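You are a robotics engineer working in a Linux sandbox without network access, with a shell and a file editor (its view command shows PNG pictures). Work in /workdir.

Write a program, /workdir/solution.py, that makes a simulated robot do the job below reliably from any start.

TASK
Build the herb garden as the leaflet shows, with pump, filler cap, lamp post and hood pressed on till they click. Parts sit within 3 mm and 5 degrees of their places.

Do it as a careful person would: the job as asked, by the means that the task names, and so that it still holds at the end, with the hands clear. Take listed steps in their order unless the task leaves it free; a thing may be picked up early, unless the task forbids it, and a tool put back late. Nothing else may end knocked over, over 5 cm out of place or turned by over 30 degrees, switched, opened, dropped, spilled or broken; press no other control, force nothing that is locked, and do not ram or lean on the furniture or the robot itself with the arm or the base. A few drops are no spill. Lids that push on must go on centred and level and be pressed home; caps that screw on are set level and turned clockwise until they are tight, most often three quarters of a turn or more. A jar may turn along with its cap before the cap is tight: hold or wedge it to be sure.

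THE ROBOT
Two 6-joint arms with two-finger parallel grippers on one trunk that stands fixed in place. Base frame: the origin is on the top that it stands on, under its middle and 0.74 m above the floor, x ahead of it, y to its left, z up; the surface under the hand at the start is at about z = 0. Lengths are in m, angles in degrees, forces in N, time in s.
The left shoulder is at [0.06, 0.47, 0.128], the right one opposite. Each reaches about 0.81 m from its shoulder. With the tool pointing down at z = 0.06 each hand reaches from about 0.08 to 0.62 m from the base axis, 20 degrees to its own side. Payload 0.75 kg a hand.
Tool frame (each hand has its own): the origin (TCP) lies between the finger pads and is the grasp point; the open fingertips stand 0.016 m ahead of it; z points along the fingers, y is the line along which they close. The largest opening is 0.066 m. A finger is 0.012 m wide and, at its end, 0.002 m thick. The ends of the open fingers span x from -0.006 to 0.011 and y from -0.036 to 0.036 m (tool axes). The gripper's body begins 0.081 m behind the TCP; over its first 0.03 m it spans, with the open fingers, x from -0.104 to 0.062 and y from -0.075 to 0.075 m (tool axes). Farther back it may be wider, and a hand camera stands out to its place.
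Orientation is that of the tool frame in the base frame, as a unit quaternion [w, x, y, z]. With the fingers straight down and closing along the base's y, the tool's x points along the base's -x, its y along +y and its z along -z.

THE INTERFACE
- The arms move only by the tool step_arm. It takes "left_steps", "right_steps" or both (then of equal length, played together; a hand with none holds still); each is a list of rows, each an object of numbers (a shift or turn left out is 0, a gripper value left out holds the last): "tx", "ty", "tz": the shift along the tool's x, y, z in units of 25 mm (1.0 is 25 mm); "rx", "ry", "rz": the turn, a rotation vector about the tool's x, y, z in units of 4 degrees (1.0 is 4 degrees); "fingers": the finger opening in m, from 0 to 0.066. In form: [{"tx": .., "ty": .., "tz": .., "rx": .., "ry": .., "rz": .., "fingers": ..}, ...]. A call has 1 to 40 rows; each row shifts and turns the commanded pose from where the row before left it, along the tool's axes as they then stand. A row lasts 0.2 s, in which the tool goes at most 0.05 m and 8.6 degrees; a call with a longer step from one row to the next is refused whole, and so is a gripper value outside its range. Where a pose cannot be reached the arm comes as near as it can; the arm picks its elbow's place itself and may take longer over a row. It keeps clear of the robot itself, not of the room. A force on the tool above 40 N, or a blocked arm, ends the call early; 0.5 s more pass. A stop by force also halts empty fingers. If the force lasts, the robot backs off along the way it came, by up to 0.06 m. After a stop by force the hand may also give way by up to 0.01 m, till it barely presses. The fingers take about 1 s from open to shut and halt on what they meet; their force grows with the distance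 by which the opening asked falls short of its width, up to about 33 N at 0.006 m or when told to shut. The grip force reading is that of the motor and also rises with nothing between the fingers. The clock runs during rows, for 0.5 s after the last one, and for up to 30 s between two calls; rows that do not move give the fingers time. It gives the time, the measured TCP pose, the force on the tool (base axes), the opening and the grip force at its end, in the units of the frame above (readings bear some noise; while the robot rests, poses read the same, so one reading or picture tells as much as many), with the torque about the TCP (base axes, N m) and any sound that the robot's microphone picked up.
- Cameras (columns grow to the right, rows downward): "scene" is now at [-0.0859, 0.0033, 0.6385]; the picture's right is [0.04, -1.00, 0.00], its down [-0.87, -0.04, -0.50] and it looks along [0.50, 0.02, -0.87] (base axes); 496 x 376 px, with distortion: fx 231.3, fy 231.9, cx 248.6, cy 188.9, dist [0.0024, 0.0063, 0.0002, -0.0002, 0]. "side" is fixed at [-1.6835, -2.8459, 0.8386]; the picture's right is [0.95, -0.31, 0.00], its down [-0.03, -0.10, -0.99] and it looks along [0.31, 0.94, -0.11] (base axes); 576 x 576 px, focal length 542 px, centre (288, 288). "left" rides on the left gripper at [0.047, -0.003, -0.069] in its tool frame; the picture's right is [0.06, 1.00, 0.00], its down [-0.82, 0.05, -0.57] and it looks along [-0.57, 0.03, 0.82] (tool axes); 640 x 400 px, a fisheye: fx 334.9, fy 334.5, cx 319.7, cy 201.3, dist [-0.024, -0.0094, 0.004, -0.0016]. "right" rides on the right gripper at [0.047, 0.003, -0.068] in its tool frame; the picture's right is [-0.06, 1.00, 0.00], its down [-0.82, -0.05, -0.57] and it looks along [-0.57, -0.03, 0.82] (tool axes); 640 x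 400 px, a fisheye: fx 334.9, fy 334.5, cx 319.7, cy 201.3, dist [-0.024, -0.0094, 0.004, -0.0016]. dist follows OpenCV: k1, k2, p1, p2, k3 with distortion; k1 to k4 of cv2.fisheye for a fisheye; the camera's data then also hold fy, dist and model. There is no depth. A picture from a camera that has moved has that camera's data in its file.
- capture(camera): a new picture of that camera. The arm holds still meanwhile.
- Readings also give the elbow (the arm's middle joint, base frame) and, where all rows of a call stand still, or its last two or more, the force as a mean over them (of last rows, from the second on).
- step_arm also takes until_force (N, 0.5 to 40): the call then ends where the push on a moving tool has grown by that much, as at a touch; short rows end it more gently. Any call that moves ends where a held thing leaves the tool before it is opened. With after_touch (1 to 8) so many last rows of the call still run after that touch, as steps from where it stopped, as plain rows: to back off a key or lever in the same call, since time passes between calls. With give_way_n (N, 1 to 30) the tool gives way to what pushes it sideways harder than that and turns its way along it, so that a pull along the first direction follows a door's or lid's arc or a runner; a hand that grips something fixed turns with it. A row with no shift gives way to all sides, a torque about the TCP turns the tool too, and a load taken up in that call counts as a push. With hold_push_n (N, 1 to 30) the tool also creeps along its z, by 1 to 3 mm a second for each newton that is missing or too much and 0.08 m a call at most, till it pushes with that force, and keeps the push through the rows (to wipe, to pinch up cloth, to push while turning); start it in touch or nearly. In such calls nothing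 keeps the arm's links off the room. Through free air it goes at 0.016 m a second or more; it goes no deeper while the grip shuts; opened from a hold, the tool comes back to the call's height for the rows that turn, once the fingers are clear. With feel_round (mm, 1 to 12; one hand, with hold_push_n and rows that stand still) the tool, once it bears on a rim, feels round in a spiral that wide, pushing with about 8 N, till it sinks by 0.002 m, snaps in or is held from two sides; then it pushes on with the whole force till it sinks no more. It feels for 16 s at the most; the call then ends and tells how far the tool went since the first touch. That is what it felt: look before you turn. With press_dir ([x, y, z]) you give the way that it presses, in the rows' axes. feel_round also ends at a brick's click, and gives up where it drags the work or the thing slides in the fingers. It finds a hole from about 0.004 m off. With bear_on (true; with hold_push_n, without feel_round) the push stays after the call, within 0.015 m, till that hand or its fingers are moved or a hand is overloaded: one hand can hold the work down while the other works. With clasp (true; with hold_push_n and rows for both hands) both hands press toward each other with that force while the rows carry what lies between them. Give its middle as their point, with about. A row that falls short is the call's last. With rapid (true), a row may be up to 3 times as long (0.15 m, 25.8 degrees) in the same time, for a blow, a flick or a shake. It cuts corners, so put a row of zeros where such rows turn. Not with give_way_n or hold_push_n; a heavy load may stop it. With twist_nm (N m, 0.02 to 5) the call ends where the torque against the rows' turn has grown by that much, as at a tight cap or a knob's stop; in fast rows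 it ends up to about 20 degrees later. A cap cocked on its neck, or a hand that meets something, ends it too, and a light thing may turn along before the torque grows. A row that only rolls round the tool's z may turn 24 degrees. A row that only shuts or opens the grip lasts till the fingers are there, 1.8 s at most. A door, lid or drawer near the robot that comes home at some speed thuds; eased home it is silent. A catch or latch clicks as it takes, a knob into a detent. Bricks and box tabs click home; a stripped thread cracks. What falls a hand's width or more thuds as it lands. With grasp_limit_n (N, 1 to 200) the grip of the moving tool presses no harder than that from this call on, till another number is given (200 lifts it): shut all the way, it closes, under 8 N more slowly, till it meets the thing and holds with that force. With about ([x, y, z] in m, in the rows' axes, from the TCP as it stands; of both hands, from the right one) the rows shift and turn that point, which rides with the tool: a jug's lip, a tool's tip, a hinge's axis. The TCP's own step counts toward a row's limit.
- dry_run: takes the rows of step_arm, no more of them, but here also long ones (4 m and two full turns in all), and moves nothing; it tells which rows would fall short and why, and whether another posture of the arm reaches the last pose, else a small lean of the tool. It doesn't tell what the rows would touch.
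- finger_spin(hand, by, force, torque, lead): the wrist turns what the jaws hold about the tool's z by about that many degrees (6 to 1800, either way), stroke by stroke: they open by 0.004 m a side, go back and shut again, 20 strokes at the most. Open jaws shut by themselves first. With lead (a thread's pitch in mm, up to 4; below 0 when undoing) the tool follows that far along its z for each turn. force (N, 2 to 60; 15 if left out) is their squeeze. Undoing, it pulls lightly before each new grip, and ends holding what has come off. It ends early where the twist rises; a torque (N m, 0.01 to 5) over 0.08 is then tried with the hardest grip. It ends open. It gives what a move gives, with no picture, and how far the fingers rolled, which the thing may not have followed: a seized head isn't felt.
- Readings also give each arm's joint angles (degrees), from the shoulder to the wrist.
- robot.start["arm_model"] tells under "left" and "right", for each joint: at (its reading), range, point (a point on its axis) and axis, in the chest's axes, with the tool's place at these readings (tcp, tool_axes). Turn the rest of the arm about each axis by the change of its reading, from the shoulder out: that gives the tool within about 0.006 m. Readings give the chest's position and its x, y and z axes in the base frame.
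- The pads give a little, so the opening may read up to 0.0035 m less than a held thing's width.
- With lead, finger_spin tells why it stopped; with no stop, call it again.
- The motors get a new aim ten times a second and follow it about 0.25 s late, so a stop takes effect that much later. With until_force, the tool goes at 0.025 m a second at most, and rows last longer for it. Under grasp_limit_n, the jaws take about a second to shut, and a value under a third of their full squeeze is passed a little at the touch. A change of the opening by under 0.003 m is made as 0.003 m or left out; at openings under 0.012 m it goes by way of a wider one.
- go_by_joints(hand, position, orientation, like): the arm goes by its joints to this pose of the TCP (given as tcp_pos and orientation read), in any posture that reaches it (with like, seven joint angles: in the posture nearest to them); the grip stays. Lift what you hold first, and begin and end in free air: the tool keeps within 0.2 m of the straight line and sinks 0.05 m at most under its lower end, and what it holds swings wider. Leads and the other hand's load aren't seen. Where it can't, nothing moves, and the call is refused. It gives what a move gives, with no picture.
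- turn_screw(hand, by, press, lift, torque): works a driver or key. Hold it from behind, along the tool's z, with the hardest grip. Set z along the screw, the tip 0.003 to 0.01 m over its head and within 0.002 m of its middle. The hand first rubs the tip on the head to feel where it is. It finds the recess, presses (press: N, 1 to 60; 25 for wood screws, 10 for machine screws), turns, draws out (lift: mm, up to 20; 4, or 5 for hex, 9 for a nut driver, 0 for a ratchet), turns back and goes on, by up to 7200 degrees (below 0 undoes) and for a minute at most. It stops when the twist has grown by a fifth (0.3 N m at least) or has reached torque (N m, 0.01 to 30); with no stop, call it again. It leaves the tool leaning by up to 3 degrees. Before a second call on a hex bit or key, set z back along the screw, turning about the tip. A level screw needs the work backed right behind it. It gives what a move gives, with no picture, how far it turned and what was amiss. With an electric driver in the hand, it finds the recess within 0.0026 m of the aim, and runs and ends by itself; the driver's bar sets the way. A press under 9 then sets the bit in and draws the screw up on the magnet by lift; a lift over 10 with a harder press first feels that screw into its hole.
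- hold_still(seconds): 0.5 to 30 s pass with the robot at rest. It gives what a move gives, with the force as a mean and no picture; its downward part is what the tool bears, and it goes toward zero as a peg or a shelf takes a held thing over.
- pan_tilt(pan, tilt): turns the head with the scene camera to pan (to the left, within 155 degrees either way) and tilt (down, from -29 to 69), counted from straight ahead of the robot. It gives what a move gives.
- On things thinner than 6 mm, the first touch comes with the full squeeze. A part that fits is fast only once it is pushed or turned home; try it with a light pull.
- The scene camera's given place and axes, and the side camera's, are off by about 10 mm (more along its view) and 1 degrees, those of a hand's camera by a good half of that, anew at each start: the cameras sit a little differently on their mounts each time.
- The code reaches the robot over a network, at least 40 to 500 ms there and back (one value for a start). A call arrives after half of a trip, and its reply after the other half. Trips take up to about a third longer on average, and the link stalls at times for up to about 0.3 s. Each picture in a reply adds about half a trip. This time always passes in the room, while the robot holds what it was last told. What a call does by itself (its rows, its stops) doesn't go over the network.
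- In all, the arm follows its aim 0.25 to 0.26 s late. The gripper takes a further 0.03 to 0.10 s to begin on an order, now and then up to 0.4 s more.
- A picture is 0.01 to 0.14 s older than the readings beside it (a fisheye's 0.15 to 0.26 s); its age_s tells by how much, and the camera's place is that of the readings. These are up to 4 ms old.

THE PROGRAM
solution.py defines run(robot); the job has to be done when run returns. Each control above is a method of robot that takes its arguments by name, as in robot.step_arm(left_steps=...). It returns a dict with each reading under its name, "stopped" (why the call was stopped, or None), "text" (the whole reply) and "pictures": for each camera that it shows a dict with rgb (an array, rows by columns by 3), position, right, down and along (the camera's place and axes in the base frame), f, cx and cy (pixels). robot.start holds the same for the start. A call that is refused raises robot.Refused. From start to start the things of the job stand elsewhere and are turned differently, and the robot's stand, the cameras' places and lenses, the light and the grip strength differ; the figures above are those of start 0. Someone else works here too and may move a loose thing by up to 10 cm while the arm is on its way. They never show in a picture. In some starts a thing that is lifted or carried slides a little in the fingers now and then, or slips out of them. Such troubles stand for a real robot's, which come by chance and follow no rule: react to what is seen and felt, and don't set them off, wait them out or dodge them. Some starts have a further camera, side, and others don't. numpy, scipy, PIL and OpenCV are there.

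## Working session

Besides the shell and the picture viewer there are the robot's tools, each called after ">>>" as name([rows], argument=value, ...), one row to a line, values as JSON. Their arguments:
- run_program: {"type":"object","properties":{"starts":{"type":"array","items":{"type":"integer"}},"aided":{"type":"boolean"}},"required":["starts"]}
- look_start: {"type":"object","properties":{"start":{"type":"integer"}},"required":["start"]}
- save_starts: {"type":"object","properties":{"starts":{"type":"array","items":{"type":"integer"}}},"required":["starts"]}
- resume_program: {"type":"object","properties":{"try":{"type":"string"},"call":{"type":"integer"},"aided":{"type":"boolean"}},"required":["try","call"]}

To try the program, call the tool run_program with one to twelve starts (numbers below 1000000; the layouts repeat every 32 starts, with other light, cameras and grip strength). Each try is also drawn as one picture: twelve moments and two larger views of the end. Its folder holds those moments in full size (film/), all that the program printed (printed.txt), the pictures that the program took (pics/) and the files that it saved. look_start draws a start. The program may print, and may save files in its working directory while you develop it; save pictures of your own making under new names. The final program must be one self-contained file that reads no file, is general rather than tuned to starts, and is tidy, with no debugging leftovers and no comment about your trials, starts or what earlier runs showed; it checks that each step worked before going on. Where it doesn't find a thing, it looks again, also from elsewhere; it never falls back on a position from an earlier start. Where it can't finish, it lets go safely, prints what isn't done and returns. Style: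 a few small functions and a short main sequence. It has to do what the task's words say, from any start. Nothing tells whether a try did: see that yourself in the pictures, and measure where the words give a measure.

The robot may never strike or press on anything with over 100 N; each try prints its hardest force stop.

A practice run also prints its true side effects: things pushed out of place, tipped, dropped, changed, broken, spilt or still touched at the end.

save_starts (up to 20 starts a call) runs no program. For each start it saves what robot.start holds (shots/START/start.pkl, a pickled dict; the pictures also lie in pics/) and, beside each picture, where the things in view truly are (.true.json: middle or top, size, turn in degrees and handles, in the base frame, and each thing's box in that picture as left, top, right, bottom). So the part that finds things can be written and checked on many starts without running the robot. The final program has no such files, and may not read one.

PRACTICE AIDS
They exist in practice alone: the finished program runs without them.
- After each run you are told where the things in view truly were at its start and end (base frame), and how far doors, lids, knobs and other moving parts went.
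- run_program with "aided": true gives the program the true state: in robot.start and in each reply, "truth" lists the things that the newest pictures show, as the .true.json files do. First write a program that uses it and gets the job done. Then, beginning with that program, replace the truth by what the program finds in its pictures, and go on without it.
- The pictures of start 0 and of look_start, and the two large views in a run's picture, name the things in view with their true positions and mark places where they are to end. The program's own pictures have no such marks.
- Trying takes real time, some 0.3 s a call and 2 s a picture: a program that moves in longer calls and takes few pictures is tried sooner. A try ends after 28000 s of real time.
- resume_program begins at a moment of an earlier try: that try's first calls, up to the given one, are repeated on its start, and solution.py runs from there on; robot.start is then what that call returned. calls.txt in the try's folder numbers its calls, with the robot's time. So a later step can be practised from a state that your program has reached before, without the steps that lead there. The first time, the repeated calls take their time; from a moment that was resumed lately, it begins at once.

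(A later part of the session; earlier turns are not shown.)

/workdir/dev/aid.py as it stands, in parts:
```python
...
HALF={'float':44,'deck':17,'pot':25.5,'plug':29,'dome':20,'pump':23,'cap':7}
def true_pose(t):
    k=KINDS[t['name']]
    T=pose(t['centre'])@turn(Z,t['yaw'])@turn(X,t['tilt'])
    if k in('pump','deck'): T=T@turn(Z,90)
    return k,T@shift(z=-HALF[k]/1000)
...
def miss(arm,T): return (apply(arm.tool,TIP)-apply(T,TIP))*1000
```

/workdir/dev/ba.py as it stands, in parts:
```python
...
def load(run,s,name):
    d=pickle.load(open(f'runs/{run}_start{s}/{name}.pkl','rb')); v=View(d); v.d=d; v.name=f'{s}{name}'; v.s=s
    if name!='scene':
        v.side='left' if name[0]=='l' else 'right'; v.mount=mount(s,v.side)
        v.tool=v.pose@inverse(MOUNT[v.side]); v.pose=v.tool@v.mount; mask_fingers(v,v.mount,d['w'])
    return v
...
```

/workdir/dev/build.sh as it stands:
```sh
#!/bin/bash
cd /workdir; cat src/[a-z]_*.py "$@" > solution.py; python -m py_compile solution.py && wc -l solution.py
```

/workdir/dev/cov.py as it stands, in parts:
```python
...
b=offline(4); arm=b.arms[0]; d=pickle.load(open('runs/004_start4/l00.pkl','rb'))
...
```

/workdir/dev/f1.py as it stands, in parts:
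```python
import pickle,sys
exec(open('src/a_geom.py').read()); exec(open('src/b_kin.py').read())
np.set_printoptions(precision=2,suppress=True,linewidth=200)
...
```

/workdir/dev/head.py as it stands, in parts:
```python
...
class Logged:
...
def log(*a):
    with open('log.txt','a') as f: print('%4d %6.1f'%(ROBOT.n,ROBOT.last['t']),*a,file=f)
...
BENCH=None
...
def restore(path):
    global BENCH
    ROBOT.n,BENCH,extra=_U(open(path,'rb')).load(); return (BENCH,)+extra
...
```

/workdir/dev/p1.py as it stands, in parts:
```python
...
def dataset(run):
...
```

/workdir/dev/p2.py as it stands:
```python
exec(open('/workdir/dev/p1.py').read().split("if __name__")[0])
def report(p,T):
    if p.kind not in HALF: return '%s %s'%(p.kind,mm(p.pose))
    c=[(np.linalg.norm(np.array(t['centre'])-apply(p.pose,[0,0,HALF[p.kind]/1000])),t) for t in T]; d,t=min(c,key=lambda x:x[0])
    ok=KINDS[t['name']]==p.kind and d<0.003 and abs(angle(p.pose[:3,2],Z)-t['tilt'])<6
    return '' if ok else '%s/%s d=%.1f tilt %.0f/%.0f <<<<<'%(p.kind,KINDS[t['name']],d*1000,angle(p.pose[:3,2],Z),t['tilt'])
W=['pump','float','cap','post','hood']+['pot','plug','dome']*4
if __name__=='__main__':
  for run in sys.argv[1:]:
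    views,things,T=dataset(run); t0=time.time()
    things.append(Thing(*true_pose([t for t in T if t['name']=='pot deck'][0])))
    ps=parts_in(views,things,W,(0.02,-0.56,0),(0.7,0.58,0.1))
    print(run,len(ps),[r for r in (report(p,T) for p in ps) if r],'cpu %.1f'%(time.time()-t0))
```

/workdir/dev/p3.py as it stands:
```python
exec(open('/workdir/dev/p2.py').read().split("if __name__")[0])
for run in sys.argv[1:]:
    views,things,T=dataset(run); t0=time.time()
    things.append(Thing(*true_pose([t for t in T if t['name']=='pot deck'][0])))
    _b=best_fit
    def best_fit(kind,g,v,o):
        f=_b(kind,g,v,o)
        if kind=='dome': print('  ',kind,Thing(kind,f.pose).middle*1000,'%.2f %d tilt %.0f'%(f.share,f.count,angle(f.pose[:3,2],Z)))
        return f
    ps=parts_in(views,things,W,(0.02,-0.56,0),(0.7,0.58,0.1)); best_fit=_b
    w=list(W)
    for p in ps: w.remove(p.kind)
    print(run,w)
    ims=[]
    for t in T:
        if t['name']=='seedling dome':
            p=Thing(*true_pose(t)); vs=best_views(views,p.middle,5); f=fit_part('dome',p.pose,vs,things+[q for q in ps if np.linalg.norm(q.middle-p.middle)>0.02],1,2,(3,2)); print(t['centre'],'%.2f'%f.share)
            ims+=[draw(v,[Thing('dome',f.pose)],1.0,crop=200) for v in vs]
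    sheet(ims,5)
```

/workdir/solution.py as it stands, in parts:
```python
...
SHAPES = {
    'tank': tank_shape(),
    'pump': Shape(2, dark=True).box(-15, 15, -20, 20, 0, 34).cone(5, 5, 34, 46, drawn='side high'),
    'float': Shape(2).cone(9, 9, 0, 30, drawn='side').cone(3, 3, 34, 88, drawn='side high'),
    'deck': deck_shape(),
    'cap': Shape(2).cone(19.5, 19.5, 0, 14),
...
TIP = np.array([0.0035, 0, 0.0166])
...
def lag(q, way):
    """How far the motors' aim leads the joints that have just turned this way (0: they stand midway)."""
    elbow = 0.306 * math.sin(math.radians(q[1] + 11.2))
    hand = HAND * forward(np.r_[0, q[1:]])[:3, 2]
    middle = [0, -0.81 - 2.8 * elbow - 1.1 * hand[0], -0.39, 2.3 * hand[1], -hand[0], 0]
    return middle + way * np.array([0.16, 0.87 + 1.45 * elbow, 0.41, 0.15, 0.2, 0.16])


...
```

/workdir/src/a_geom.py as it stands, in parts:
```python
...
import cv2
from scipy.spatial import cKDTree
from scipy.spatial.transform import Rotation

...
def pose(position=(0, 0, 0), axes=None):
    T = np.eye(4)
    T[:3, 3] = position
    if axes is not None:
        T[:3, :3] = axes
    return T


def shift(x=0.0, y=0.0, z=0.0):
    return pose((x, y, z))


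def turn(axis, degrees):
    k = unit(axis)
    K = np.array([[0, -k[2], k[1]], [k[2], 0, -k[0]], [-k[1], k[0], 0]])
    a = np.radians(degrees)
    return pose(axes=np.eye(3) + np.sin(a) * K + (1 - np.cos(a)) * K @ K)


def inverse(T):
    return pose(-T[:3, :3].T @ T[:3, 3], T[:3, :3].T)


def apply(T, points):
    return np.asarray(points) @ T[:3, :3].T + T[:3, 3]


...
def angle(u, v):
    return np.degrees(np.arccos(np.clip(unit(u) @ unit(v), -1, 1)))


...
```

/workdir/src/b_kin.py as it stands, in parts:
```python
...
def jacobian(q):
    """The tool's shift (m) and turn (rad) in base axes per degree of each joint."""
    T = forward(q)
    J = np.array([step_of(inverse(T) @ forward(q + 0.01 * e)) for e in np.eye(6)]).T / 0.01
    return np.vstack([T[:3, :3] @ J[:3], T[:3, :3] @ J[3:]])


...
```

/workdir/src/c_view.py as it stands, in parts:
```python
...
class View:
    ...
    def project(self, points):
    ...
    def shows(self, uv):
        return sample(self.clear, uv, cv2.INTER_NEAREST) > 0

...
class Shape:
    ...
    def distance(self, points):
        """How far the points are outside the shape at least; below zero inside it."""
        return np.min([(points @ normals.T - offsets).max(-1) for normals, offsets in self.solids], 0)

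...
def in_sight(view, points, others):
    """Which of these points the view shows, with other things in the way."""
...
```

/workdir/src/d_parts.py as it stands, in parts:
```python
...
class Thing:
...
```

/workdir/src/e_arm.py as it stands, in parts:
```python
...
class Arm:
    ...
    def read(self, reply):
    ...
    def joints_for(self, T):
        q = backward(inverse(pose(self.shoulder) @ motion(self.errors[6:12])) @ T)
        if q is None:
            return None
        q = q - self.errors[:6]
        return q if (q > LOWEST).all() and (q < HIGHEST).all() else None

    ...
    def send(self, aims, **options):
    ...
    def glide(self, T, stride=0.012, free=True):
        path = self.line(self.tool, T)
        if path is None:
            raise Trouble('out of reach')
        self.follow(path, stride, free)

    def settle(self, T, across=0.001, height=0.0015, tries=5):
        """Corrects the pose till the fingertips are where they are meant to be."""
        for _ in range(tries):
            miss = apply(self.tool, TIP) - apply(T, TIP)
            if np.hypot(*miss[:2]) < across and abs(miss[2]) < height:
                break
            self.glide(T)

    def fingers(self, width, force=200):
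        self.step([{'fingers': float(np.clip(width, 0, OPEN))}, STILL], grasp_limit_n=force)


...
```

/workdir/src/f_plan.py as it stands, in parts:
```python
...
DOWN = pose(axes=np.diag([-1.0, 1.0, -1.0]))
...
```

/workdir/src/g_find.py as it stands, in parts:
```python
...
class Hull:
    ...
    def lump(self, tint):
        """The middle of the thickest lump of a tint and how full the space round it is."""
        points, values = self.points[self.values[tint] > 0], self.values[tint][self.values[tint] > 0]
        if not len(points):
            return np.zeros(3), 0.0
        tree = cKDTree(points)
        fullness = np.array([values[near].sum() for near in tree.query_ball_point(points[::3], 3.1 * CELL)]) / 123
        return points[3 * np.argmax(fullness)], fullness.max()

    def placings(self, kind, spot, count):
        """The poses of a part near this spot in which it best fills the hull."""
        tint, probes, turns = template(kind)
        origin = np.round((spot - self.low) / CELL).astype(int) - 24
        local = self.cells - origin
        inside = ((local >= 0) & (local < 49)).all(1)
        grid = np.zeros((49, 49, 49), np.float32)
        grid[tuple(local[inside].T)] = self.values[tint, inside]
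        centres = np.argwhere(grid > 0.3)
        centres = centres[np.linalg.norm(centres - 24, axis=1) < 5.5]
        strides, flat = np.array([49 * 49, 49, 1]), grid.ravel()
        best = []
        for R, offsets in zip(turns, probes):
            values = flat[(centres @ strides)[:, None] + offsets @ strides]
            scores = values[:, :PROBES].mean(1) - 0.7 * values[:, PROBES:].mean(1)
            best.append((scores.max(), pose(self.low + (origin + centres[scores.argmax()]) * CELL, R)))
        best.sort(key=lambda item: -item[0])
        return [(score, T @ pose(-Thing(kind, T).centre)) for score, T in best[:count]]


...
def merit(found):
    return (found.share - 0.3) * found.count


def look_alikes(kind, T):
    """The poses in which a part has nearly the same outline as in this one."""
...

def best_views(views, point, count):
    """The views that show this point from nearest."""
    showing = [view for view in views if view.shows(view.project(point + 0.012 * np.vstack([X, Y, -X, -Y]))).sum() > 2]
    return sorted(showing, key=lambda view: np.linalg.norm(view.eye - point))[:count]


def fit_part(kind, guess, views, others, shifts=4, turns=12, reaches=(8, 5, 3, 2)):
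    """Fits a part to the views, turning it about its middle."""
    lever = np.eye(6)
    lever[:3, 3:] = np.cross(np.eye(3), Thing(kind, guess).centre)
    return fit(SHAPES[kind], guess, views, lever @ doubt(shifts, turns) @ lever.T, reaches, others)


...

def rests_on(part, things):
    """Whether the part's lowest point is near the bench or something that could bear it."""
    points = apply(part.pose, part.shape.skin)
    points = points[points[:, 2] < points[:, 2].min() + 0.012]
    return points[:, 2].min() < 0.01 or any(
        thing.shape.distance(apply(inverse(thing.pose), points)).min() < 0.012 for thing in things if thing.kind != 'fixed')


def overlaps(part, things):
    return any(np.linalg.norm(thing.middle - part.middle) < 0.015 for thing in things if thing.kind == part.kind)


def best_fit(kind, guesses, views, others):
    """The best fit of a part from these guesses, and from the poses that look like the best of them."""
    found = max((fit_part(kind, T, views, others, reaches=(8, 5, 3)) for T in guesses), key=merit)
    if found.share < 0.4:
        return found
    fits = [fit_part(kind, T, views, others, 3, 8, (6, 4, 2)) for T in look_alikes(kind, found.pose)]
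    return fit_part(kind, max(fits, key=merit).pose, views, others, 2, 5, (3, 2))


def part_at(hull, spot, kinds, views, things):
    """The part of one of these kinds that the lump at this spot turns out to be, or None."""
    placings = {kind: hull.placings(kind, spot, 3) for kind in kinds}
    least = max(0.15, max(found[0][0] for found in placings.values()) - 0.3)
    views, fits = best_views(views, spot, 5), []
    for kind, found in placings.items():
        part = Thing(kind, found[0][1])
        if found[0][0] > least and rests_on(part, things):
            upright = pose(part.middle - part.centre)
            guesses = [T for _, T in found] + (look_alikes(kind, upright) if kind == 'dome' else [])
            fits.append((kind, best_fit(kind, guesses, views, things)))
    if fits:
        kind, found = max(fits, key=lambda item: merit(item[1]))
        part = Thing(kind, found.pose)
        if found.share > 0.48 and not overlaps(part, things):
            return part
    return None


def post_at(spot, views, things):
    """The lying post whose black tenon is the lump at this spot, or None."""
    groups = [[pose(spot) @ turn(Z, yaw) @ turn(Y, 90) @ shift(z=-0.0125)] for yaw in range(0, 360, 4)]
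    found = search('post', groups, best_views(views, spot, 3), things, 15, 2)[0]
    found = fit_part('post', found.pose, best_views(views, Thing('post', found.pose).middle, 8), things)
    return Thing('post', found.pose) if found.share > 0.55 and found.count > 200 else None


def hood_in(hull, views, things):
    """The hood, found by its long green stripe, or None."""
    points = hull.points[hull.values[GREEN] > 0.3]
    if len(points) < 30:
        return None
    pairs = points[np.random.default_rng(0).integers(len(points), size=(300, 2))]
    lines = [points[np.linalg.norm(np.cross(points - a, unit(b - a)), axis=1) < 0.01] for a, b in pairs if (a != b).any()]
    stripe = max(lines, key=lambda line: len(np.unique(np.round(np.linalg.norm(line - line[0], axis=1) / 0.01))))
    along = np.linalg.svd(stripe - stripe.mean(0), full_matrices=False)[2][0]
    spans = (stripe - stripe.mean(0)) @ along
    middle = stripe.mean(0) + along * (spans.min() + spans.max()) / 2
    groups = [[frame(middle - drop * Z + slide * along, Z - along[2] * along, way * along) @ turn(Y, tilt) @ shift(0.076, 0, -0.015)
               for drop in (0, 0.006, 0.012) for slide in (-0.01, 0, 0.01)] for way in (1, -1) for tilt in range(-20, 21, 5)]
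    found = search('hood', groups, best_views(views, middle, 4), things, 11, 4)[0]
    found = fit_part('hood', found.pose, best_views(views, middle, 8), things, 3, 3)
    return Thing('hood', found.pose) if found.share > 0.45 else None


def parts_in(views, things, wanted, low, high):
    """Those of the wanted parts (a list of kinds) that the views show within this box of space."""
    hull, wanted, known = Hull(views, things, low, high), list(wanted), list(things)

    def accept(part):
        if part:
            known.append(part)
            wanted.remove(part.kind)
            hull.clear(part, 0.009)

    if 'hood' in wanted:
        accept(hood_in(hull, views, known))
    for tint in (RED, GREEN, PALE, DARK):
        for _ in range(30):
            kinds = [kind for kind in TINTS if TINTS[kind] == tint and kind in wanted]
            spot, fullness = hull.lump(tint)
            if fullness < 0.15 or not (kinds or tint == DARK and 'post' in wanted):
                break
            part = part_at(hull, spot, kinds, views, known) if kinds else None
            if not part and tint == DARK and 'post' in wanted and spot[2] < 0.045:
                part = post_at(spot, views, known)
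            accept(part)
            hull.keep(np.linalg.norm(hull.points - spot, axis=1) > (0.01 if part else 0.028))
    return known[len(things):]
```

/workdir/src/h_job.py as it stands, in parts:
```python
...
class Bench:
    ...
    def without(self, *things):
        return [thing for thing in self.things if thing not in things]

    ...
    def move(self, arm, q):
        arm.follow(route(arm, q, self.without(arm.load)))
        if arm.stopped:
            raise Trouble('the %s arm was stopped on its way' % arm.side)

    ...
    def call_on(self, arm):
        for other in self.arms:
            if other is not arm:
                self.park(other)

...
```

View /workdir/tmp/a.png

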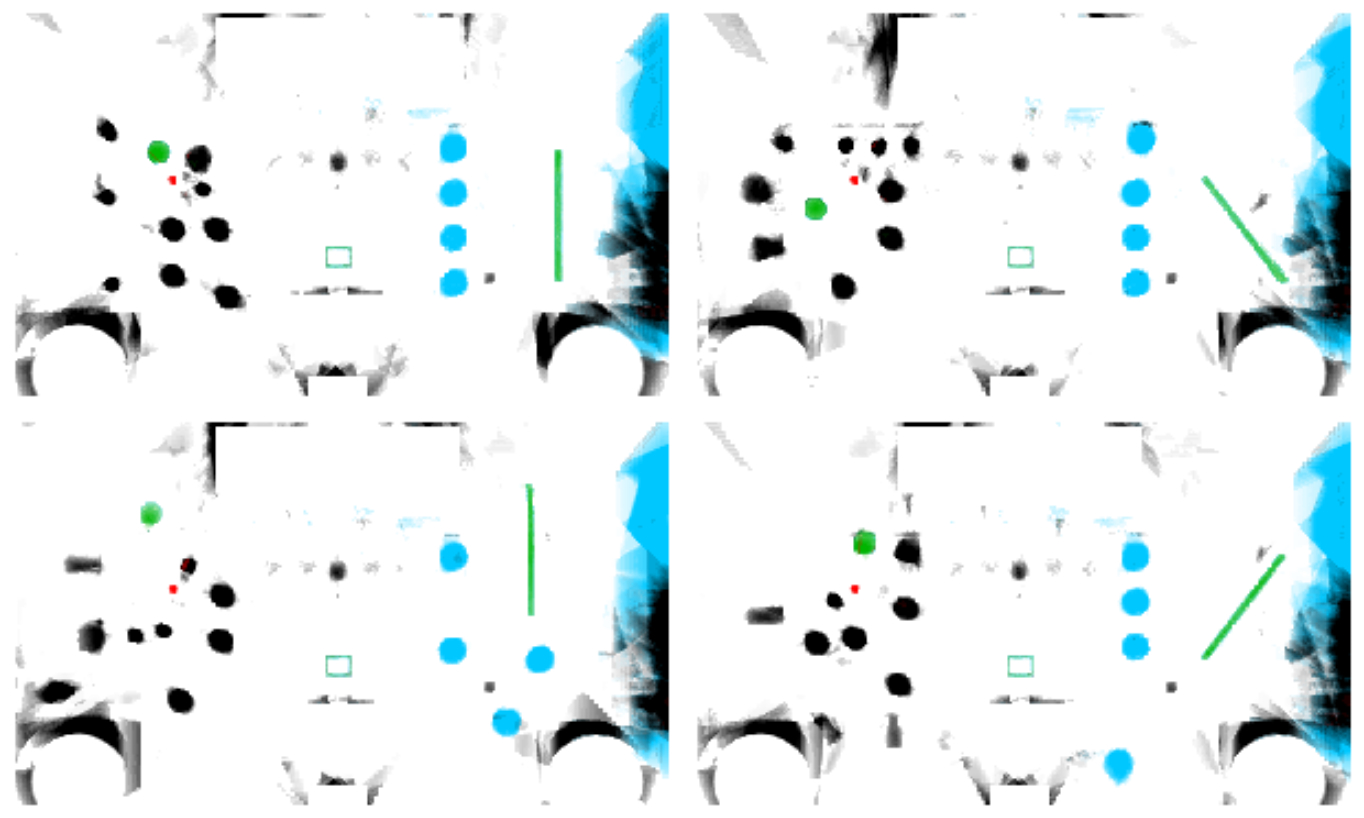

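```bash
cd /workdir; sed -i 's/^exec(open(.\/workdir\/dev\/p2.py.*/exec(open("\/workdir\/dev\/p2.py").read().rsplit("if __name__",1)[0])/' dev/p3.py; python dev/p3.py 009_start28
```

```text
   dome [ 169.1  -307.68   29.44] 0.75 844 tilt 28
   dome [ 282.69 -367.9    35.86] 0.89 849 tilt 1
   dome [ 469.43 -211.37   36.2 ] 0.89 854 tilt 1
   dome [ 299.15 -209.14   35.93] 0.81 360 tilt 1
009_start28 ['pump', 'cap', 'plug']
[0.169, -0.307, 0.03] 0.45
[0.283, -0.367, 0.036] 0.88
[0.299, -0.209, 0.036] 0.83
[0.469, -0.211, 0.036] 0.89
```

View /workdir/tmp/a.png

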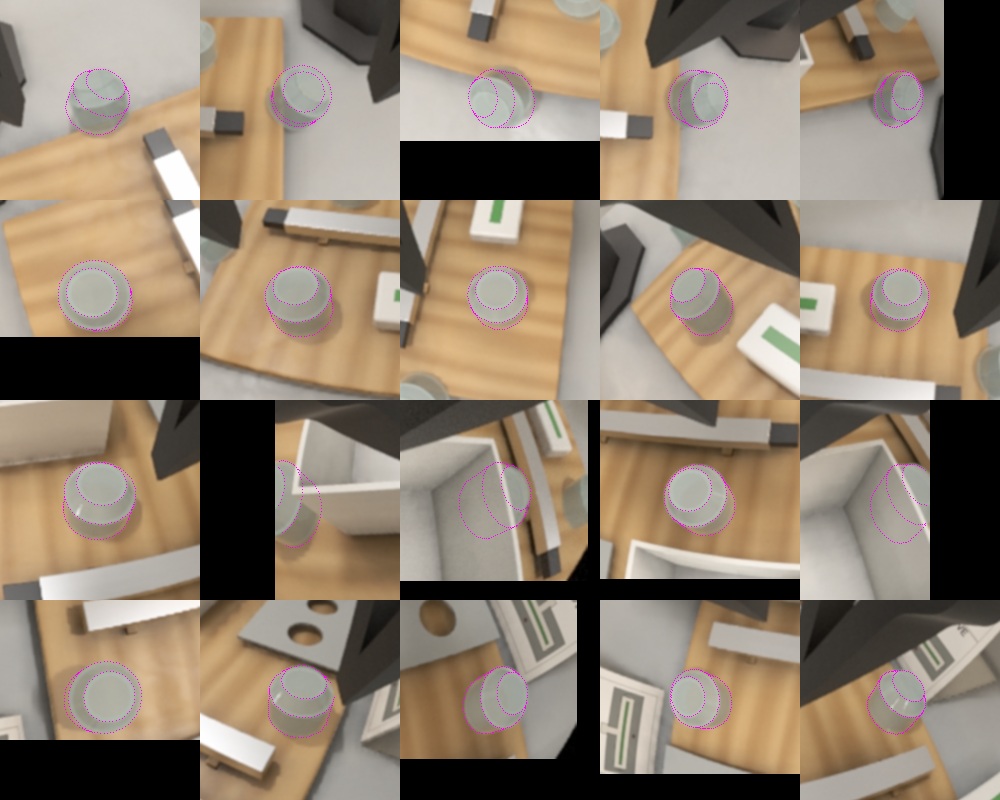

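```bash
cd /workdir; python - <<'EOF'
s=open('src/g_find.py').read()
s=s.replace('''def best_views(views, point, count):
    """The views that show this point from nearest."""
    showing = [view for view in views if view.shows(view.project(point + 0.012 * np.vstack([X, Y, -X, -Y]))).sum() > 2]
''','''def best_views(views, point, count, things=()):
    """The views that show this point from nearest."""
    points = point + 0.012 * np.vstack([X, Y, -X, -Y]) + 0.005 * Z
    screens = [thing for thing in things if thing.kind in ('tank', 'leaflet')]
    showing = [view for view in views if in_sight(view, points, screens).sum() > 2]
''')
s=s.replace("best_views(views, spot, 5), []","best_views(views, spot, 5, things), []").replace("best_views(views, spot, 3), things","best_views(views, spot, 3, things), things").replace(".middle, 8), things)",".middle, 8, things), things)").replace("best_views(views, middle, 4)","best_views(views, middle, 4, things)").replace("best_views(views, middle, 8)","best_views(views, middle, 8, things)")
open('src/g_find.py','w').write(s)
EOF
cat > dev/p3.py <<'EOF'
exec(open("/workdir/dev/p2.py").read().rsplit("if __name__",1)[0])
_b=best_fit; _p=part_at
def best_fit(kind,g,v,o):
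    f=_b(kind,g,v,o); print('     ',kind,Thing(kind,f.pose).middle*1000,'%.2f %d tilt %.0f'%(f.share,f.count,angle(f.pose[:3,2],Z))); return f
for run in sys.argv[1:]:
    views,things,T=dataset(run); t0=time.time(); out=[]
    things.append(Thing(*true_pose([t for t in T if t['name']=='pot deck'][0])))
    def part_at(h,spot,kinds,v,t):
        near=min(T,key=lambda x:np.linalg.norm(x['centre']-spot))
        import io,contextlib
        o=io.StringIO()
        with contextlib.redirect_stdout(o): r=_p(h,spot,kinds,v,t)
        if not r and np.linalg.norm(near['centre']-spot)<0.04: print('spot',spot*1000,near['name'],near['centre'],kinds,[round(h.placings(k,spot,1)[0][0],2) for k in kinds]); print(o.getvalue(),end='')
        return r
    ps=parts_in(views,things,W,(0.02,-0.56,0),(0.7,0.58,0.1))
    w=list(W)
    for p in ps: w.remove(p.kind)
    print(run,w,[r for r in (report(p,T) for p in ps if p.kind in HALF) if r],'cpu %.1f'%(time.time()-t0))
EOF
python dev/p3.py 009_start28 009_start8 > tmp/o1 & python dev/p3.py 009_start4 009_start21; wait; cat tmp/o1
```

```text
spot [320. 224.  64.] net pot [0.321, 0.219, 0.042] ['pot', 'plug', 'pump'] [np.float32(0.85), np.float32(0.78), np.float32(0.88)]
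      pot [325.68 213.89  43.67] 0.38 651 tilt 22
      plug [315.47 222.63  38.3 ] 0.16 338 tilt 162
spot [324. 220.  28.] net pot [0.321, 0.219, 0.042] ['pot', 'plug'] [np.float32(0.6), np.float32(0.75)]
      pot [321.77 219.08  36.79] 0.17 686 tilt 100
      plug [313.69 217.9   36.04] 0.10 425 tilt 125
spot [320. 300.  80.] net pot [0.321, 0.299, 0.042] ['pot'] [np.float32(0.27)]
      pot [326.04 289.93  75.  ] 0.15 722 tilt 60
009_start4 ['pot'] [] cpu 25.3
spot [384. 484.  28.] water pump [0.392, 0.48, 0.023] ['pot', 'plug', 'pump'] [np.float32(0.75), np.float32(0.74), np.float32(0.84)]
      pot [397.76 478.9   26.93] 0.16 752 tilt 75
      plug [397.3  485.77  24.62] 0.22 489 tilt 80
spot [388. 456.  52.] water pump [0.392, 0.48, 0.023] ['pump'] [np.float32(0.41)]
spot [284. 444.  52.] net pot [0.287, 0.456, 0.019] ['pump'] [np.float32(0.33)]
      pump [282.1  454.41  51.45] 0.18 580 tilt 49
spot [412. 472.  24.] water pump [0.392, 0.48, 0.023] ['pump'] [np.float32(0.33)]
      pump [413.24 482.2   17.14] 0.13 758 tilt 102
009_start21 ['pump'] [] cpu 29.3
spot [544. 340.  24.] filler cap [0.55, 0.339, 0.007] ['cap'] [np.float32(0.85)]
spot [328. 440.  28.] water pump [0.32, 0.452, 0.019] ['pot', 'plug', 'pump'] [np.float32(0.81), np.float32(0.8), np.float32(0.86)]
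      pot [320.13 440.64  28.21] 0.19 744 tilt 74
      plug [328.77 439.05  20.53] 0.37 402 tilt 87
      pump [315.63 445.73  24.75] 0.37 732 tilt 89
spot [452. 472.  24.] seed plug [0.453, 0.463, 0.013] ['plug', 'pump'] [np.float32(0.72), np.float32(0.58)]
      plug [452.97 463.54  16.73] 0.31 528 tilt 87
      pump [454.56 470.75   9.77] 0.13 683 tilt 125
spot [456. 436.  24.] seed plug [0.453, 0.463, 0.013] ['plug', 'pump'] [np.float32(0.36), np.float32(0.29)]
      plug [470.79 442.04  16.81] 0.18 396 tilt 90
      pump [460.68 441.91  16.15] 0.20 674 tilt 88
spot [304. 460.  20.] water pump [0.32, 0.452, 0.019] ['plug', 'pump'] [np.float32(0.35), np.float32(0.29)]
      plug [313.53 457.74  16.84] 0.27 450 tilt 67
      pump [292.59 437.09  19.91] 0.13 679 tilt 50
spot [212. 280.  80.] net pot [0.208, 0.286, 0.042] ['plug', 'pump'] [np.float32(0.29), np.float32(0.24)]
      plug [197.49 284.29  87.07] 0.15 407 tilt 135
      pump [208.26 291.73  67.88] 0.19 670 tilt 108
009_start28 ['pump', 'cap', 'plug'] [] cpu 37.7
009_start8 [] [] cpu 16.7
```

```bash
cd /workdir; python - <<'EOF'
s=open('src/g_find.py').read()
a=s.index('def rests_on'); b=s.index('def overlaps')
s=s[:a]+'''def dropped(kind, T, things):
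    """The pose let down onto what would bear the part, or None if there is nothing close below it."""
    drops = np.arange(-0.008, 0.026, 0.002)
    points = apply(T, SHAPES[kind].skin) - drops[:, None, None] * Z
    room = np.min([points[..., 2]] + [thing.shape.distance(apply(inverse(thing.pose), points)) for thing in things
                                      if thing.kind in ('board', 'tank', 'deck')], 0).min(1)
    return shift(z=-drops[np.argmax(room < 0)]) @ T if (room < 0).any() else None


'''+s[b:]
s=s.replace("if found.share < 0.4:\n        return found","if found.share < 0.28:\n        return found")
a=s.index('    for kind, found in placings.items():'); b=s.index('    if fits:')
s=s[:a]+'''    for kind, found in placings.items():
        part = Thing(kind, found[0][1])
        guesses = [T for _, T in found] + look_alikes(kind, pose(part.middle - part.centre))[:2]
        guesses = [T for T in (dropped(kind, T, things) for T in guesses) if T is not None]
        if found[0][0] > least and guesses:
            fits.append((kind, best_fit(kind, guesses, views, things)))
'''+s[b:]
a=s.index('        points, values = self.points[self.values[tint] > 0]'); b=s.index('    def placings')
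s=s[:a]+'''        grid = np.zeros(self.size, np.float32)
        grid[tuple(self.cells.T)] = self.values[tint]
        fullness = gaussian_filter(grid, 2.5, truncate=2.5)[tuple(self.cells.T)] * (self.values[tint] > 0.3)
        return (self.points[np.argmax(fullness)], fullness.max()) if len(fullness) else (np.zeros(3), 0.0)

'''+s[b:]
s=s.replace("if fullness < 0.15 or","if fullness < 0.1 or")
open('src/g_find.py','w').write(s)
s=open('src/a_geom.py').read().replace("from scipy.spatial import cKDTree\n","from scipy.ndimage import gaussian_filter\n"); open('src/a_geom.py','w').write(s)
EOF
python dev/p3.py 009_start28 009_start8 > tmp/o1 & python dev/p3.py 009_start4 009_start21; wait; cat tmp/o1
```

```text
spot [320. 220.  56.] net pot [0.321, 0.219, 0.042] ['pot', 'plug', 'pump'] [np.float32(0.85), np.float32(0.78), np.float32(0.88)]
      pot [324.77 213.02  39.73] 0.38 627 tilt 22
      plug [327.66 227.84  41.71] 0.09 331 tilt 176
      pump [325.57 221.36  39.15] 0.16 628 tilt 174
009_start4 ['post'] [] cpu 26.6
009_start21 ['post'] ['pump/pump d=12.1 tilt 179/0 <<<<<'] cpu 20.7
009_start28 [] [] cpu 23.3
009_start8 [] [] cpu 21.4
```

```bash
cd /workdir; python - <<'EOF'
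s=open('src/g_find.py').read()
a=s.index('def dropped'); b=s.index('def overlaps')
s=s[:a]+'''def room_below(kind, T, things):
    """How far a part at this pose floats over what could bear it; below zero if it is sunk into it."""
    points = apply(T, SHAPES[kind].skin)
    return min([points[:, 2].min()] + [thing.shape.distance(apply(inverse(thing.pose), points)).min()
                                       for thing in things if thing.kind in ('board', 'tank', 'deck')])


def dropped(kind, T, things):
    """The pose let down onto what would bear the part, or None if there is nothing close below it."""
    poses = (shift(z=-drop) @ T for drop in np.arange(-0.008, 0.026, 0.002))
    return next((T for T in poses if room_below(kind, T, things) < 0), None)


'''+s[b:]
s=s.replace('''    fits = [fit_part(kind, T, views, others, 3, 8, (6, 4, 2)) for T in look_alikes(kind, found.pose)]
    return fit_part(kind, max(fits, key=merit).pose, views, others, 2, 5, (3, 2))''','''    fits = [fit_part(kind, T, views, others, 3, 8, (6, 4, 2)) for T in look_alikes(kind, found.pose)]
    found = max(fits, key=lambda found: merit(found) - 1000 * (room_below(kind, found.pose, others) < -0.005))
    return fit_part(kind, found.pose, views, others, 2, 5, (3, 2))''')
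s=s.replace("for _ in range(30):","for _ in range(60):").replace("if fullness < 0.1 or","if fullness < 0.06 or").replace("part = part_at(hull, spot, kinds, views, known) if kinds else None","part = part_at(hull, spot, kinds, views, known) if kinds and fullness > 0.15 else None")
open('src/g_find.py','w').write(s)
EOF
python dev/p3.py 009_start28 009_start8 > tmp/o1 & python dev/p3.py 009_start4 009_start21; wait; cat tmp/o1
```

```text
spot [320. 220.  56.] net pot [0.321, 0.219, 0.042] ['pot', 'plug', 'pump'] [np.float32(0.85), np.float32(0.78), np.float32(0.88)]
      pot [324.77 213.02  39.73] 0.38 627 tilt 22
      plug [327.66 227.84  41.71] 0.09 331 tilt 176
      pump [325.57 221.36  39.15] 0.16 628 tilt 174
009_start4 [] [] cpu 28.6
009_start21 [] [] cpu 16.5
009_start28 [] [] cpu 25.1
009_start8 [] [] cpu 18.9
```

```bash
cd /workdir
tail -3 runs/009_start4/log.txt; tail -3 runs/009_start4/calls.txt | cut -c1-150
cat > dev/x3.py <<'EOF'
def run(robot):
    global ROBOT,BENCH
    ROBOT=Logged(robot); b,=restore('/workdir/runs/009_start4/ck_cal.pkl')
    arm=b.arms[0]; arm.read(robot.start); b.things=b.without(*[t for t in b.things if t.kind=='unseen']); D=[]
    K=np.array([43,265,227,20,37,10.])
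    try:
        arm.fingers(0)
        for R in (turn(Z,0),turn(Z,-20)@turn(Y,-30),turn(Z,-20)@turn(X,25),turn(Z,-20)@turn(X,-25)@turn(Y,15)):
            T=shift(0.30,0.375,0.016)@R@DOWN@pose(-TIP)
            b.move(arm,arm.joints_for(shift(z=0.12)@T)); arm.glide(shift(z=0.01)@T); arm.settle(shift(z=0.01)@T); D.append((arm.q,arm.aim,arm.force,ROBOT.last['left_moment'],-1))
            arm.glide(shift(z=-0.001)@T,free=False); a0=arm.aim.copy()
            for F in (0,4,8,12,16,20,25,30):
                J=jacobian(arm.q)*57.3
                arm.send([a0+np.degrees(J[:3].T@(-F*Z)/K)]); log(F,miss(arm,T),arm.force,arm.aim-arm.q,arm.stopped)
                if arm.stopped: break
                D.append((arm.q,arm.aim,arm.force,ROBOT.last['left_moment'],F))
                if np.linalg.norm(arm.force)>32: break
            arm.glide(shift(z=0.12)@T)
    except Exception: log(traceback.format_exc())
    pickle.dump(D,open('D.pkl','wb'))
EOF
dev/build.sh dev/head.py dev/aid.py dev/x3.py
```

```text
  68  159.2 calibrated [ 1.76 -0.8   0.75 -5.35 -1.72 -1.79 -3.32  2.89  1.2   0.22  0.11  0.03  3.28 -1.4  12.2  -0.33  0.2  -0.08] 28
  68  159.2 CHECKPOINT cal
  68  159.2 cpu 11.698598025
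66 153.6 s capture
67 159.2 s step_arm
68 159.5 s capture
1250 solution.py
```

>>> resume_program(try="009_start4", call=68, aided=true)

```text
start 4: the program ran to its end; ended at 195 s after 16 calls; force stops 1, the hardest at 42 N; side effects: none; picture: runs/010_start4/film.png
truly, at the start (base frame, m): level float middle [0.411, 0.299, 0.06], turned -90.0 degrees; pot deck middle [0.44, -0.001, 0.033], turned -90.0 degrees; net pot middle [0.197, 0.199, 0.042], turned 111.0 degrees; seed plug middle [0.22, 0.409, 0.045], turned 48.0 degrees; seedling dome middle [0.223, -0.211, 0.036], turned -90.0 degrees; net pot middle [0.236, 0.299, 0.042], turned -90.0 degrees; seed plug middle [0.393, 0.244, 0.045], turned -70.0 degrees; seedling dome middle [0.305, -0.211, 0.036], turned -90.0 degrees; net pot middle [0.321, 0.219, 0.042], turned -90.0 degrees; seed plug middle [0.379, 0.418, 0.045], turned 8.0 degrees; seedling dome middle [0.387, -0.211, 0.036], turned -90.0 degrees; net pot middle [0.321, 0.299, 0.042], turned -90.0 degrees; seed plug middle [0.496, 0.415, 0.045], turned -163.0 degrees; seedling dome middle [0.469, -0.211, 0.036], turned -90.0 degrees; water pump middle [0.445, 0.248, 0.031], turned -60.0 degrees; filler cap middle [0.461, 0.325, 0.023], turned -61.0 degrees
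truly, at the end (base frame, m): level float middle [0.411, 0.299, 0.06], turned -90.0 degrees; pot deck middle [0.44, -0.001, 0.033], turned -90.0 degrees; net pot middle [0.197, 0.199, 0.042], turned 111.0 degrees; seed plug middle [0.22, 0.409, 0.045], turned 48.0 degrees; seedling dome middle [0.223, -0.211, 0.036], turned -90.0 degrees; net pot middle [0.236, 0.299, 0.042], turned -90.0 degrees; seed plug middle [0.393, 0.244, 0.045], turned -70.0 degrees; seedling dome middle [0.305, -0.211, 0.036], turned -90.0 degrees; net pot middle [0.321, 0.219, 0.042], turned -90.0 degrees; seed plug middle [0.379, 0.418, 0.045], turned 8.0 degrees; seedling dome middle [0.387, -0.211, 0.036], turned -90.0 degrees; net pot middle [0.321, 0.299, 0.042], turned -90.0 degrees; seed plug middle [0.496, 0.415, 0.045], turned -163.0 degrees; seedling dome middle [0.469, -0.211, 0.036], turned -90.0 degrees; water pump middle [0.445, 0.248, 0.031], turned -60.0 degrees; filler cap middle [0.461, 0.325, 0.023], turned -61.0 degrees
```

```bash
cd /workdir; cat runs/010_start4/log.txt | cut -c1-220
```

```text
  74  172.4 0 [-0.25  0.48  0.65] [-2.2  0.5 20.9] [-0.11  0.5  -0.15  0.18 -0.24 -0.13] None
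  75  173.8 4 [-0.25  0.48  0.65] [-1.4  1.7 21.3] [-0.11  0.73  0.07  0.07 -0.27 -0.13] None
  76  175.2 8 [-0.2   0.62  0.65] [-1.9  1.9 26.1] [-0.11  0.96  0.3  -0.09 -0.31 -0.13] None
  77  176.6 12 [-0.27  0.41  0.64] [ 0.5  2.7 28.6] [-0.04  1.22  0.48 -0.23 -0.28 -0.04] None
  78  177.9 16 [-0.52  0.76  0.45] [ 1.3  0.8 31.4] [-0.09  1.45  0.65 -0.35 -0.3  -0.04] None
  79  179.3    >> step_arm {} stopped in row 3 (left hand): the force on the tool passed its limit at 42 N (the readings are from after the stop); the commanded pose is now the measured one
  79  179.3 20 [-0.06 -0.52  1.05] [-1.   0.7 -1.1] [0. 0. 0. 0. 0. 0.] stopped in row 3 (left hand): the force on the tool passed its limit at 42 N (the readings are from after the stop); the commanded pose is now the m
  84  194.4 Traceback (most recent call last):
  File "solution.py", line 1241, in run
    arm.glide(shift(z=-0.001)@T,free=False); a0=arm.aim.copy()
    ~~~~~~~~~^^^^^^^^^^^^^^^^^^^^^^^^^^^^^^
  File "solution.py", line 633, in glide
    raise Trouble('out of reach')
<run_path>.Trouble: out of reach
```

```bash
cd /workdir; python - <<'EOF'
s=open('dev/x3.py').read()
s=s.replace("arm=b.arms[0]; arm.read(robot.start);","arm=b.arms[1]; [a.read(robot.start) for a in b.arms]; b.call_on(arm);")
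s=s.replace("K=np.array([43,265,227,20,37,10.])","K=np.array([43,160,150,20,37,10.])")
s=s.replace("(turn(Z,0),turn(Z,-20)@turn(Y,-30),turn(Z,-20)@turn(X,25),turn(Z,-20)@turn(X,-25)@turn(Y,15))","(turn(Z,45)@turn(Y,-30),turn(Z,45)@turn(Y,-10)@turn(X,25),turn(Z,45)@turn(Y,-10)@turn(X,-25))")
s=s.replace("shift(0.30,0.375,0.016)","shift(0.45,-0.09,0.0277)").replace("left_moment","right_moment").replace("(0,4,8,12,16,20,25,30)","(0,4,8,12,16,20)")
s=s.replace("log(F,miss(arm,T),arm.force,arm.aim-arm.q,arm.stopped)","log(F,miss(arm,T),arm.force,ROBOT.last['right_moment'],arm.aim-arm.q)")
open('dev/x3.py','w').write(s)
EOF
dev/build.sh dev/head.py dev/aid.py dev/x3.py
```

```text
1250 solution.py
```

>>> resume_program(try="009_start4", call=68)

```text
start 4: the program ran to its end; ended at 232 s after 35 calls; force stops 0; side effects: none; picture: runs/011_start4/film.png
truly, at the start (base frame, m): level float middle [0.411, 0.299, 0.06], turned -90.0 degrees; pot deck middle [0.44, -0.001, 0.033], turned -90.0 degrees; net pot middle [0.197, 0.199, 0.042], turned 111.0 degrees; seed plug middle [0.22, 0.409, 0.045], turned 48.0 degrees; seedling dome middle [0.223, -0.211, 0.036], turned -90.0 degrees; net pot middle [0.236, 0.299, 0.042], turned -90.0 degrees; seed plug middle [0.393, 0.244, 0.045], turned -70.0 degrees; seedling dome middle [0.305, -0.211, 0.036], turned -90.0 degrees; net pot middle [0.321, 0.219, 0.042], turned -90.0 degrees; seed plug middle [0.379, 0.418, 0.045], turned 8.0 degrees; seedling dome middle [0.387, -0.211, 0.036], turned -90.0 degrees; net pot middle [0.321, 0.299, 0.042], turned -90.0 degrees; seed plug middle [0.496, 0.415, 0.045], turned -163.0 degrees; seedling dome middle [0.469, -0.211, 0.036], turned -90.0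 degrees; water pump middle [0.445, 0.248, 0.031], turned -60.0 degrees; filler cap middle [0.461, 0.325, 0.023], turned -61.0 degrees
truly, at the end (base frame, m): level float middle [0.411, 0.299, 0.06], turned -90.0 degrees; pot deck middle [0.436, -0.005, 0.033], turned -90.0 degrees; net pot middle [0.197, 0.199, 0.042], turned 111.0 degrees; seed plug middle [0.22, 0.409, 0.045], turned 48.0 degrees; seedling dome middle [0.223, -0.211, 0.036], turned -90.0 degrees; net pot middle [0.236, 0.299, 0.042], turned -90.0 degrees; seed plug middle [0.393, 0.244, 0.045], turned -70.0 degrees; seedling dome middle [0.305, -0.211, 0.036], turned -90.0 degrees; net pot middle [0.321, 0.219, 0.042], turned -90.0 degrees; seed plug middle [0.379, 0.418, 0.045], turned 8.0 degrees; seedling dome middle [0.387, -0.211, 0.036], turned -90.0 degrees; net pot middle [0.321, 0.299, 0.042], turned -90.0 degrees; seed plug middle [0.496, 0.415, 0.045], turned -163.0 degrees; seedling dome middle [0.469, -0.211, 0.036], turned -90.0 degrees; water pump middle [0.445, 0.248, 0.031], turned -60.0 degrees; filler cap middle [0.461, 0.325, 0.023], turned -61.0 degrees
```

```bash
cd /workdir; cat runs/011_start4/log.txt | cut -c1-170; cat > dev/k2.py <<'EOF'
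exec(open('dev/off.py').read())
D=pickle.load(open('runs/011_start4/D.pkl','rb'))
for q,aim,F,M,k in D:
    J=jacobian(q)*57.3; print(k,'tau',-(J[:3].T@F+J[3:].T@np.array(M)),'lead',aim-q-lag(q,0))
EOF
python dev/k2.py
```

```text
  78  181.0 0 [0.81 0.69 2.68] [-1.2 -0.8  8.2] [-0.06, 0.01, 0.04] [-0.1   0.1  -0.08 -0.13 -0.01  0.19]
  79  182.4 4 [0.53 0.84 2.11] [ 3.2  4.5 14.1] [0.01, 0.06, -0.01] [-0.07  0.81  0.49 -0.5   0.6   0.52]
  80  183.8 8 [0.32 0.56 1.92] [ 4.2  3.9 19.7] [0.21, -0.14, -0.03] [-0.07  1.6   0.99 -0.49  1.24  0.51]
  81  185.2 12 [0.06 0.42 1.97] [ 7.   7.4 27.6] [0.03, 0.01, -0.02] [-0.1   2.39  1.59 -0.41  1.71  0.39]
  82  186.6 16 [-0.08  0.29  1.87] [ 8.6  9.3 33.2] [0.24, -0.17, 0.03] [-0.13  3.17  2.11 -0.27  2.34  0.16]
  88  201.4 0 [ 0.86 -0.42  0.93] [1.2 0.  5.3] [-0.07, 0.09, 0.05] [ 0.03 -0.33  0.41  0.16 -0.73 -0.51]
  89  202.8 4 [ 0.97 -0.2   0.81] [ 2.9  2.  14.8] [-0.06, 0.2, 0.04] [ 0.03  0.43  0.86 -0.89 -0.64 -0.5 ]
  90  204.2 8 [ 0.62 -0.25  0.53] [ 3.9  3.  20.4] [0.04, 0.29, 0.03] [-0.05  1.32  1.11 -1.73 -0.42 -0.51]
  91  205.6 12 [ 0.65 -0.47  0.08] [ 2.9  4.3 25.5] [0.12, 0.21, -0.04] [-0.07  2.09  1.52 -2.59 -0.32 -0.73]
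  92  207.0 16 [ 0.64 -0.35 -0.19] [ 6.1  5.9 34.6] [0.05, 0.38, -0.01] [-0.14  2.89  1.93 -3.39 -0.18 -0.7 ]
  98  222.6 0 [1.34 1.95 1.38] [-1.9 -0.8  4.5] [0.0, 0.0, 0.01] [ 0.03 -0.46  0.86 -0.54 -0.62  0.49]
  99  223.9 4 [1.25 1.8  0.97] [ 2.8  4.9 12.2] [-0.16, 0.02, -0.08] [ 0.02  0.32  1.23  0.44 -0.51  0.38]
 100  225.3 8 [1.28 1.79 0.55] [ 3.   2.2 17.5] [-0.07, -0.07, 0.08] [ 0.02  1.13  1.52  1.42 -0.26  0.31]
 101  226.7 12 [1.17 2.13 0.56] [ 6.9  6.9 26.1] [-0.29, -0.11, -0.02] [ 0.06  1.97  1.94  2.16 -0.08  0.45]
 102  228.1 16 [1.01 1.8  0.22] [ 9.   7.2 33.9] [-0.18, -0.19, 0.04] [0.16 3.09 1.76 2.94 0.67 0.46]
-1 tau [-0.35 -0.73  0.08 -0.09  0.14 -0.01] lead [ 0.11 -1.1  -0.42  0.08  0.25 -0.07]
0 tau [-0.19  4.28  2.45  0.01  0.57  0.05] lead [-0.1   1.53  0.31 -0.14  0.1   0.19]
4 tau [-0.51  8.04  6.83 -0.19  2.36 -0.03] lead [-0.07  2.24  0.88 -0.51  0.71  0.52]
8 tau [ 0.12 11.37  9.23 -0.12  3.29 -0.05] lead [-0.07  3.03  1.38 -0.5   1.34  0.51]
12 tau [-0.17 15.77 13.3  -0.17  4.63 -0.03] lead [-0.1   3.82  1.98 -0.42  1.82  0.39]
16 tau [-0.35 19.27 16.4  -0.2   5.91  0.  ] lead [-0.13  4.6   2.5  -0.28  2.44  0.16]
-1 tau [-0.18  0.52  0.56 -0.21  0.27 -0.02] lead [ 0.13  1.16  0.35 -0.16  0.26 -0.06]
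0 tau [ 0.4   2.83  1.76 -0.36  0.11 -0.01] lead [ 0.03  1.17  0.8  -0.05 -0.71 -0.51]
4 tau [ 0.26  8.09  5.25 -1.44  0.51 -0.06] lead [ 0.03  1.93  1.25 -1.1  -0.62 -0.5 ]
8 tau [ 0.26 11.21  7.31 -2.13  0.76 -0.09] lead [-0.05  2.81  1.5  -1.94 -0.4  -0.51]
12 tau [-0.57 14.07  8.94 -2.86  0.82 -0.11] lead [-0.07  3.59  1.91 -2.79 -0.3  -0.73]
16 tau [-0.02 19.11 12.51 -3.68  1.39 -0.16] lead [-0.14  4.39  2.32 -3.6  -0.16 -0.7 ]
-1 tau [-0.24  1.03  0.49  0.08 -0.03 -0.01] lead [-0.17  1.17  0.42  0.2   0.21 -0.2 ]
0 tau [-0.45  2.29  0.89  0.14 -0.27  0.01] lead [ 0.03  1.03  1.25 -0.35 -0.6   0.49]
4 tau [-0.71  6.94  5.14  1.1   1.02 -0.  ] lead [ 0.02  1.81  1.62  0.63 -0.48  0.38]
8 tau [0.25 9.76 6.3  1.82 0.76 0.09] lead [ 0.02  2.63  1.91  1.62 -0.24  0.31]
12 tau [ 0.07 14.79 10.48  2.87  1.8   0.08] lead [ 0.06  3.46  2.33  2.36 -0.05  0.45]
16 tau [ 0.72 19.26 13.46  3.77  2.27  0.08] lead [0.16 4.59 2.15 3.13 0.7  0.46]
```

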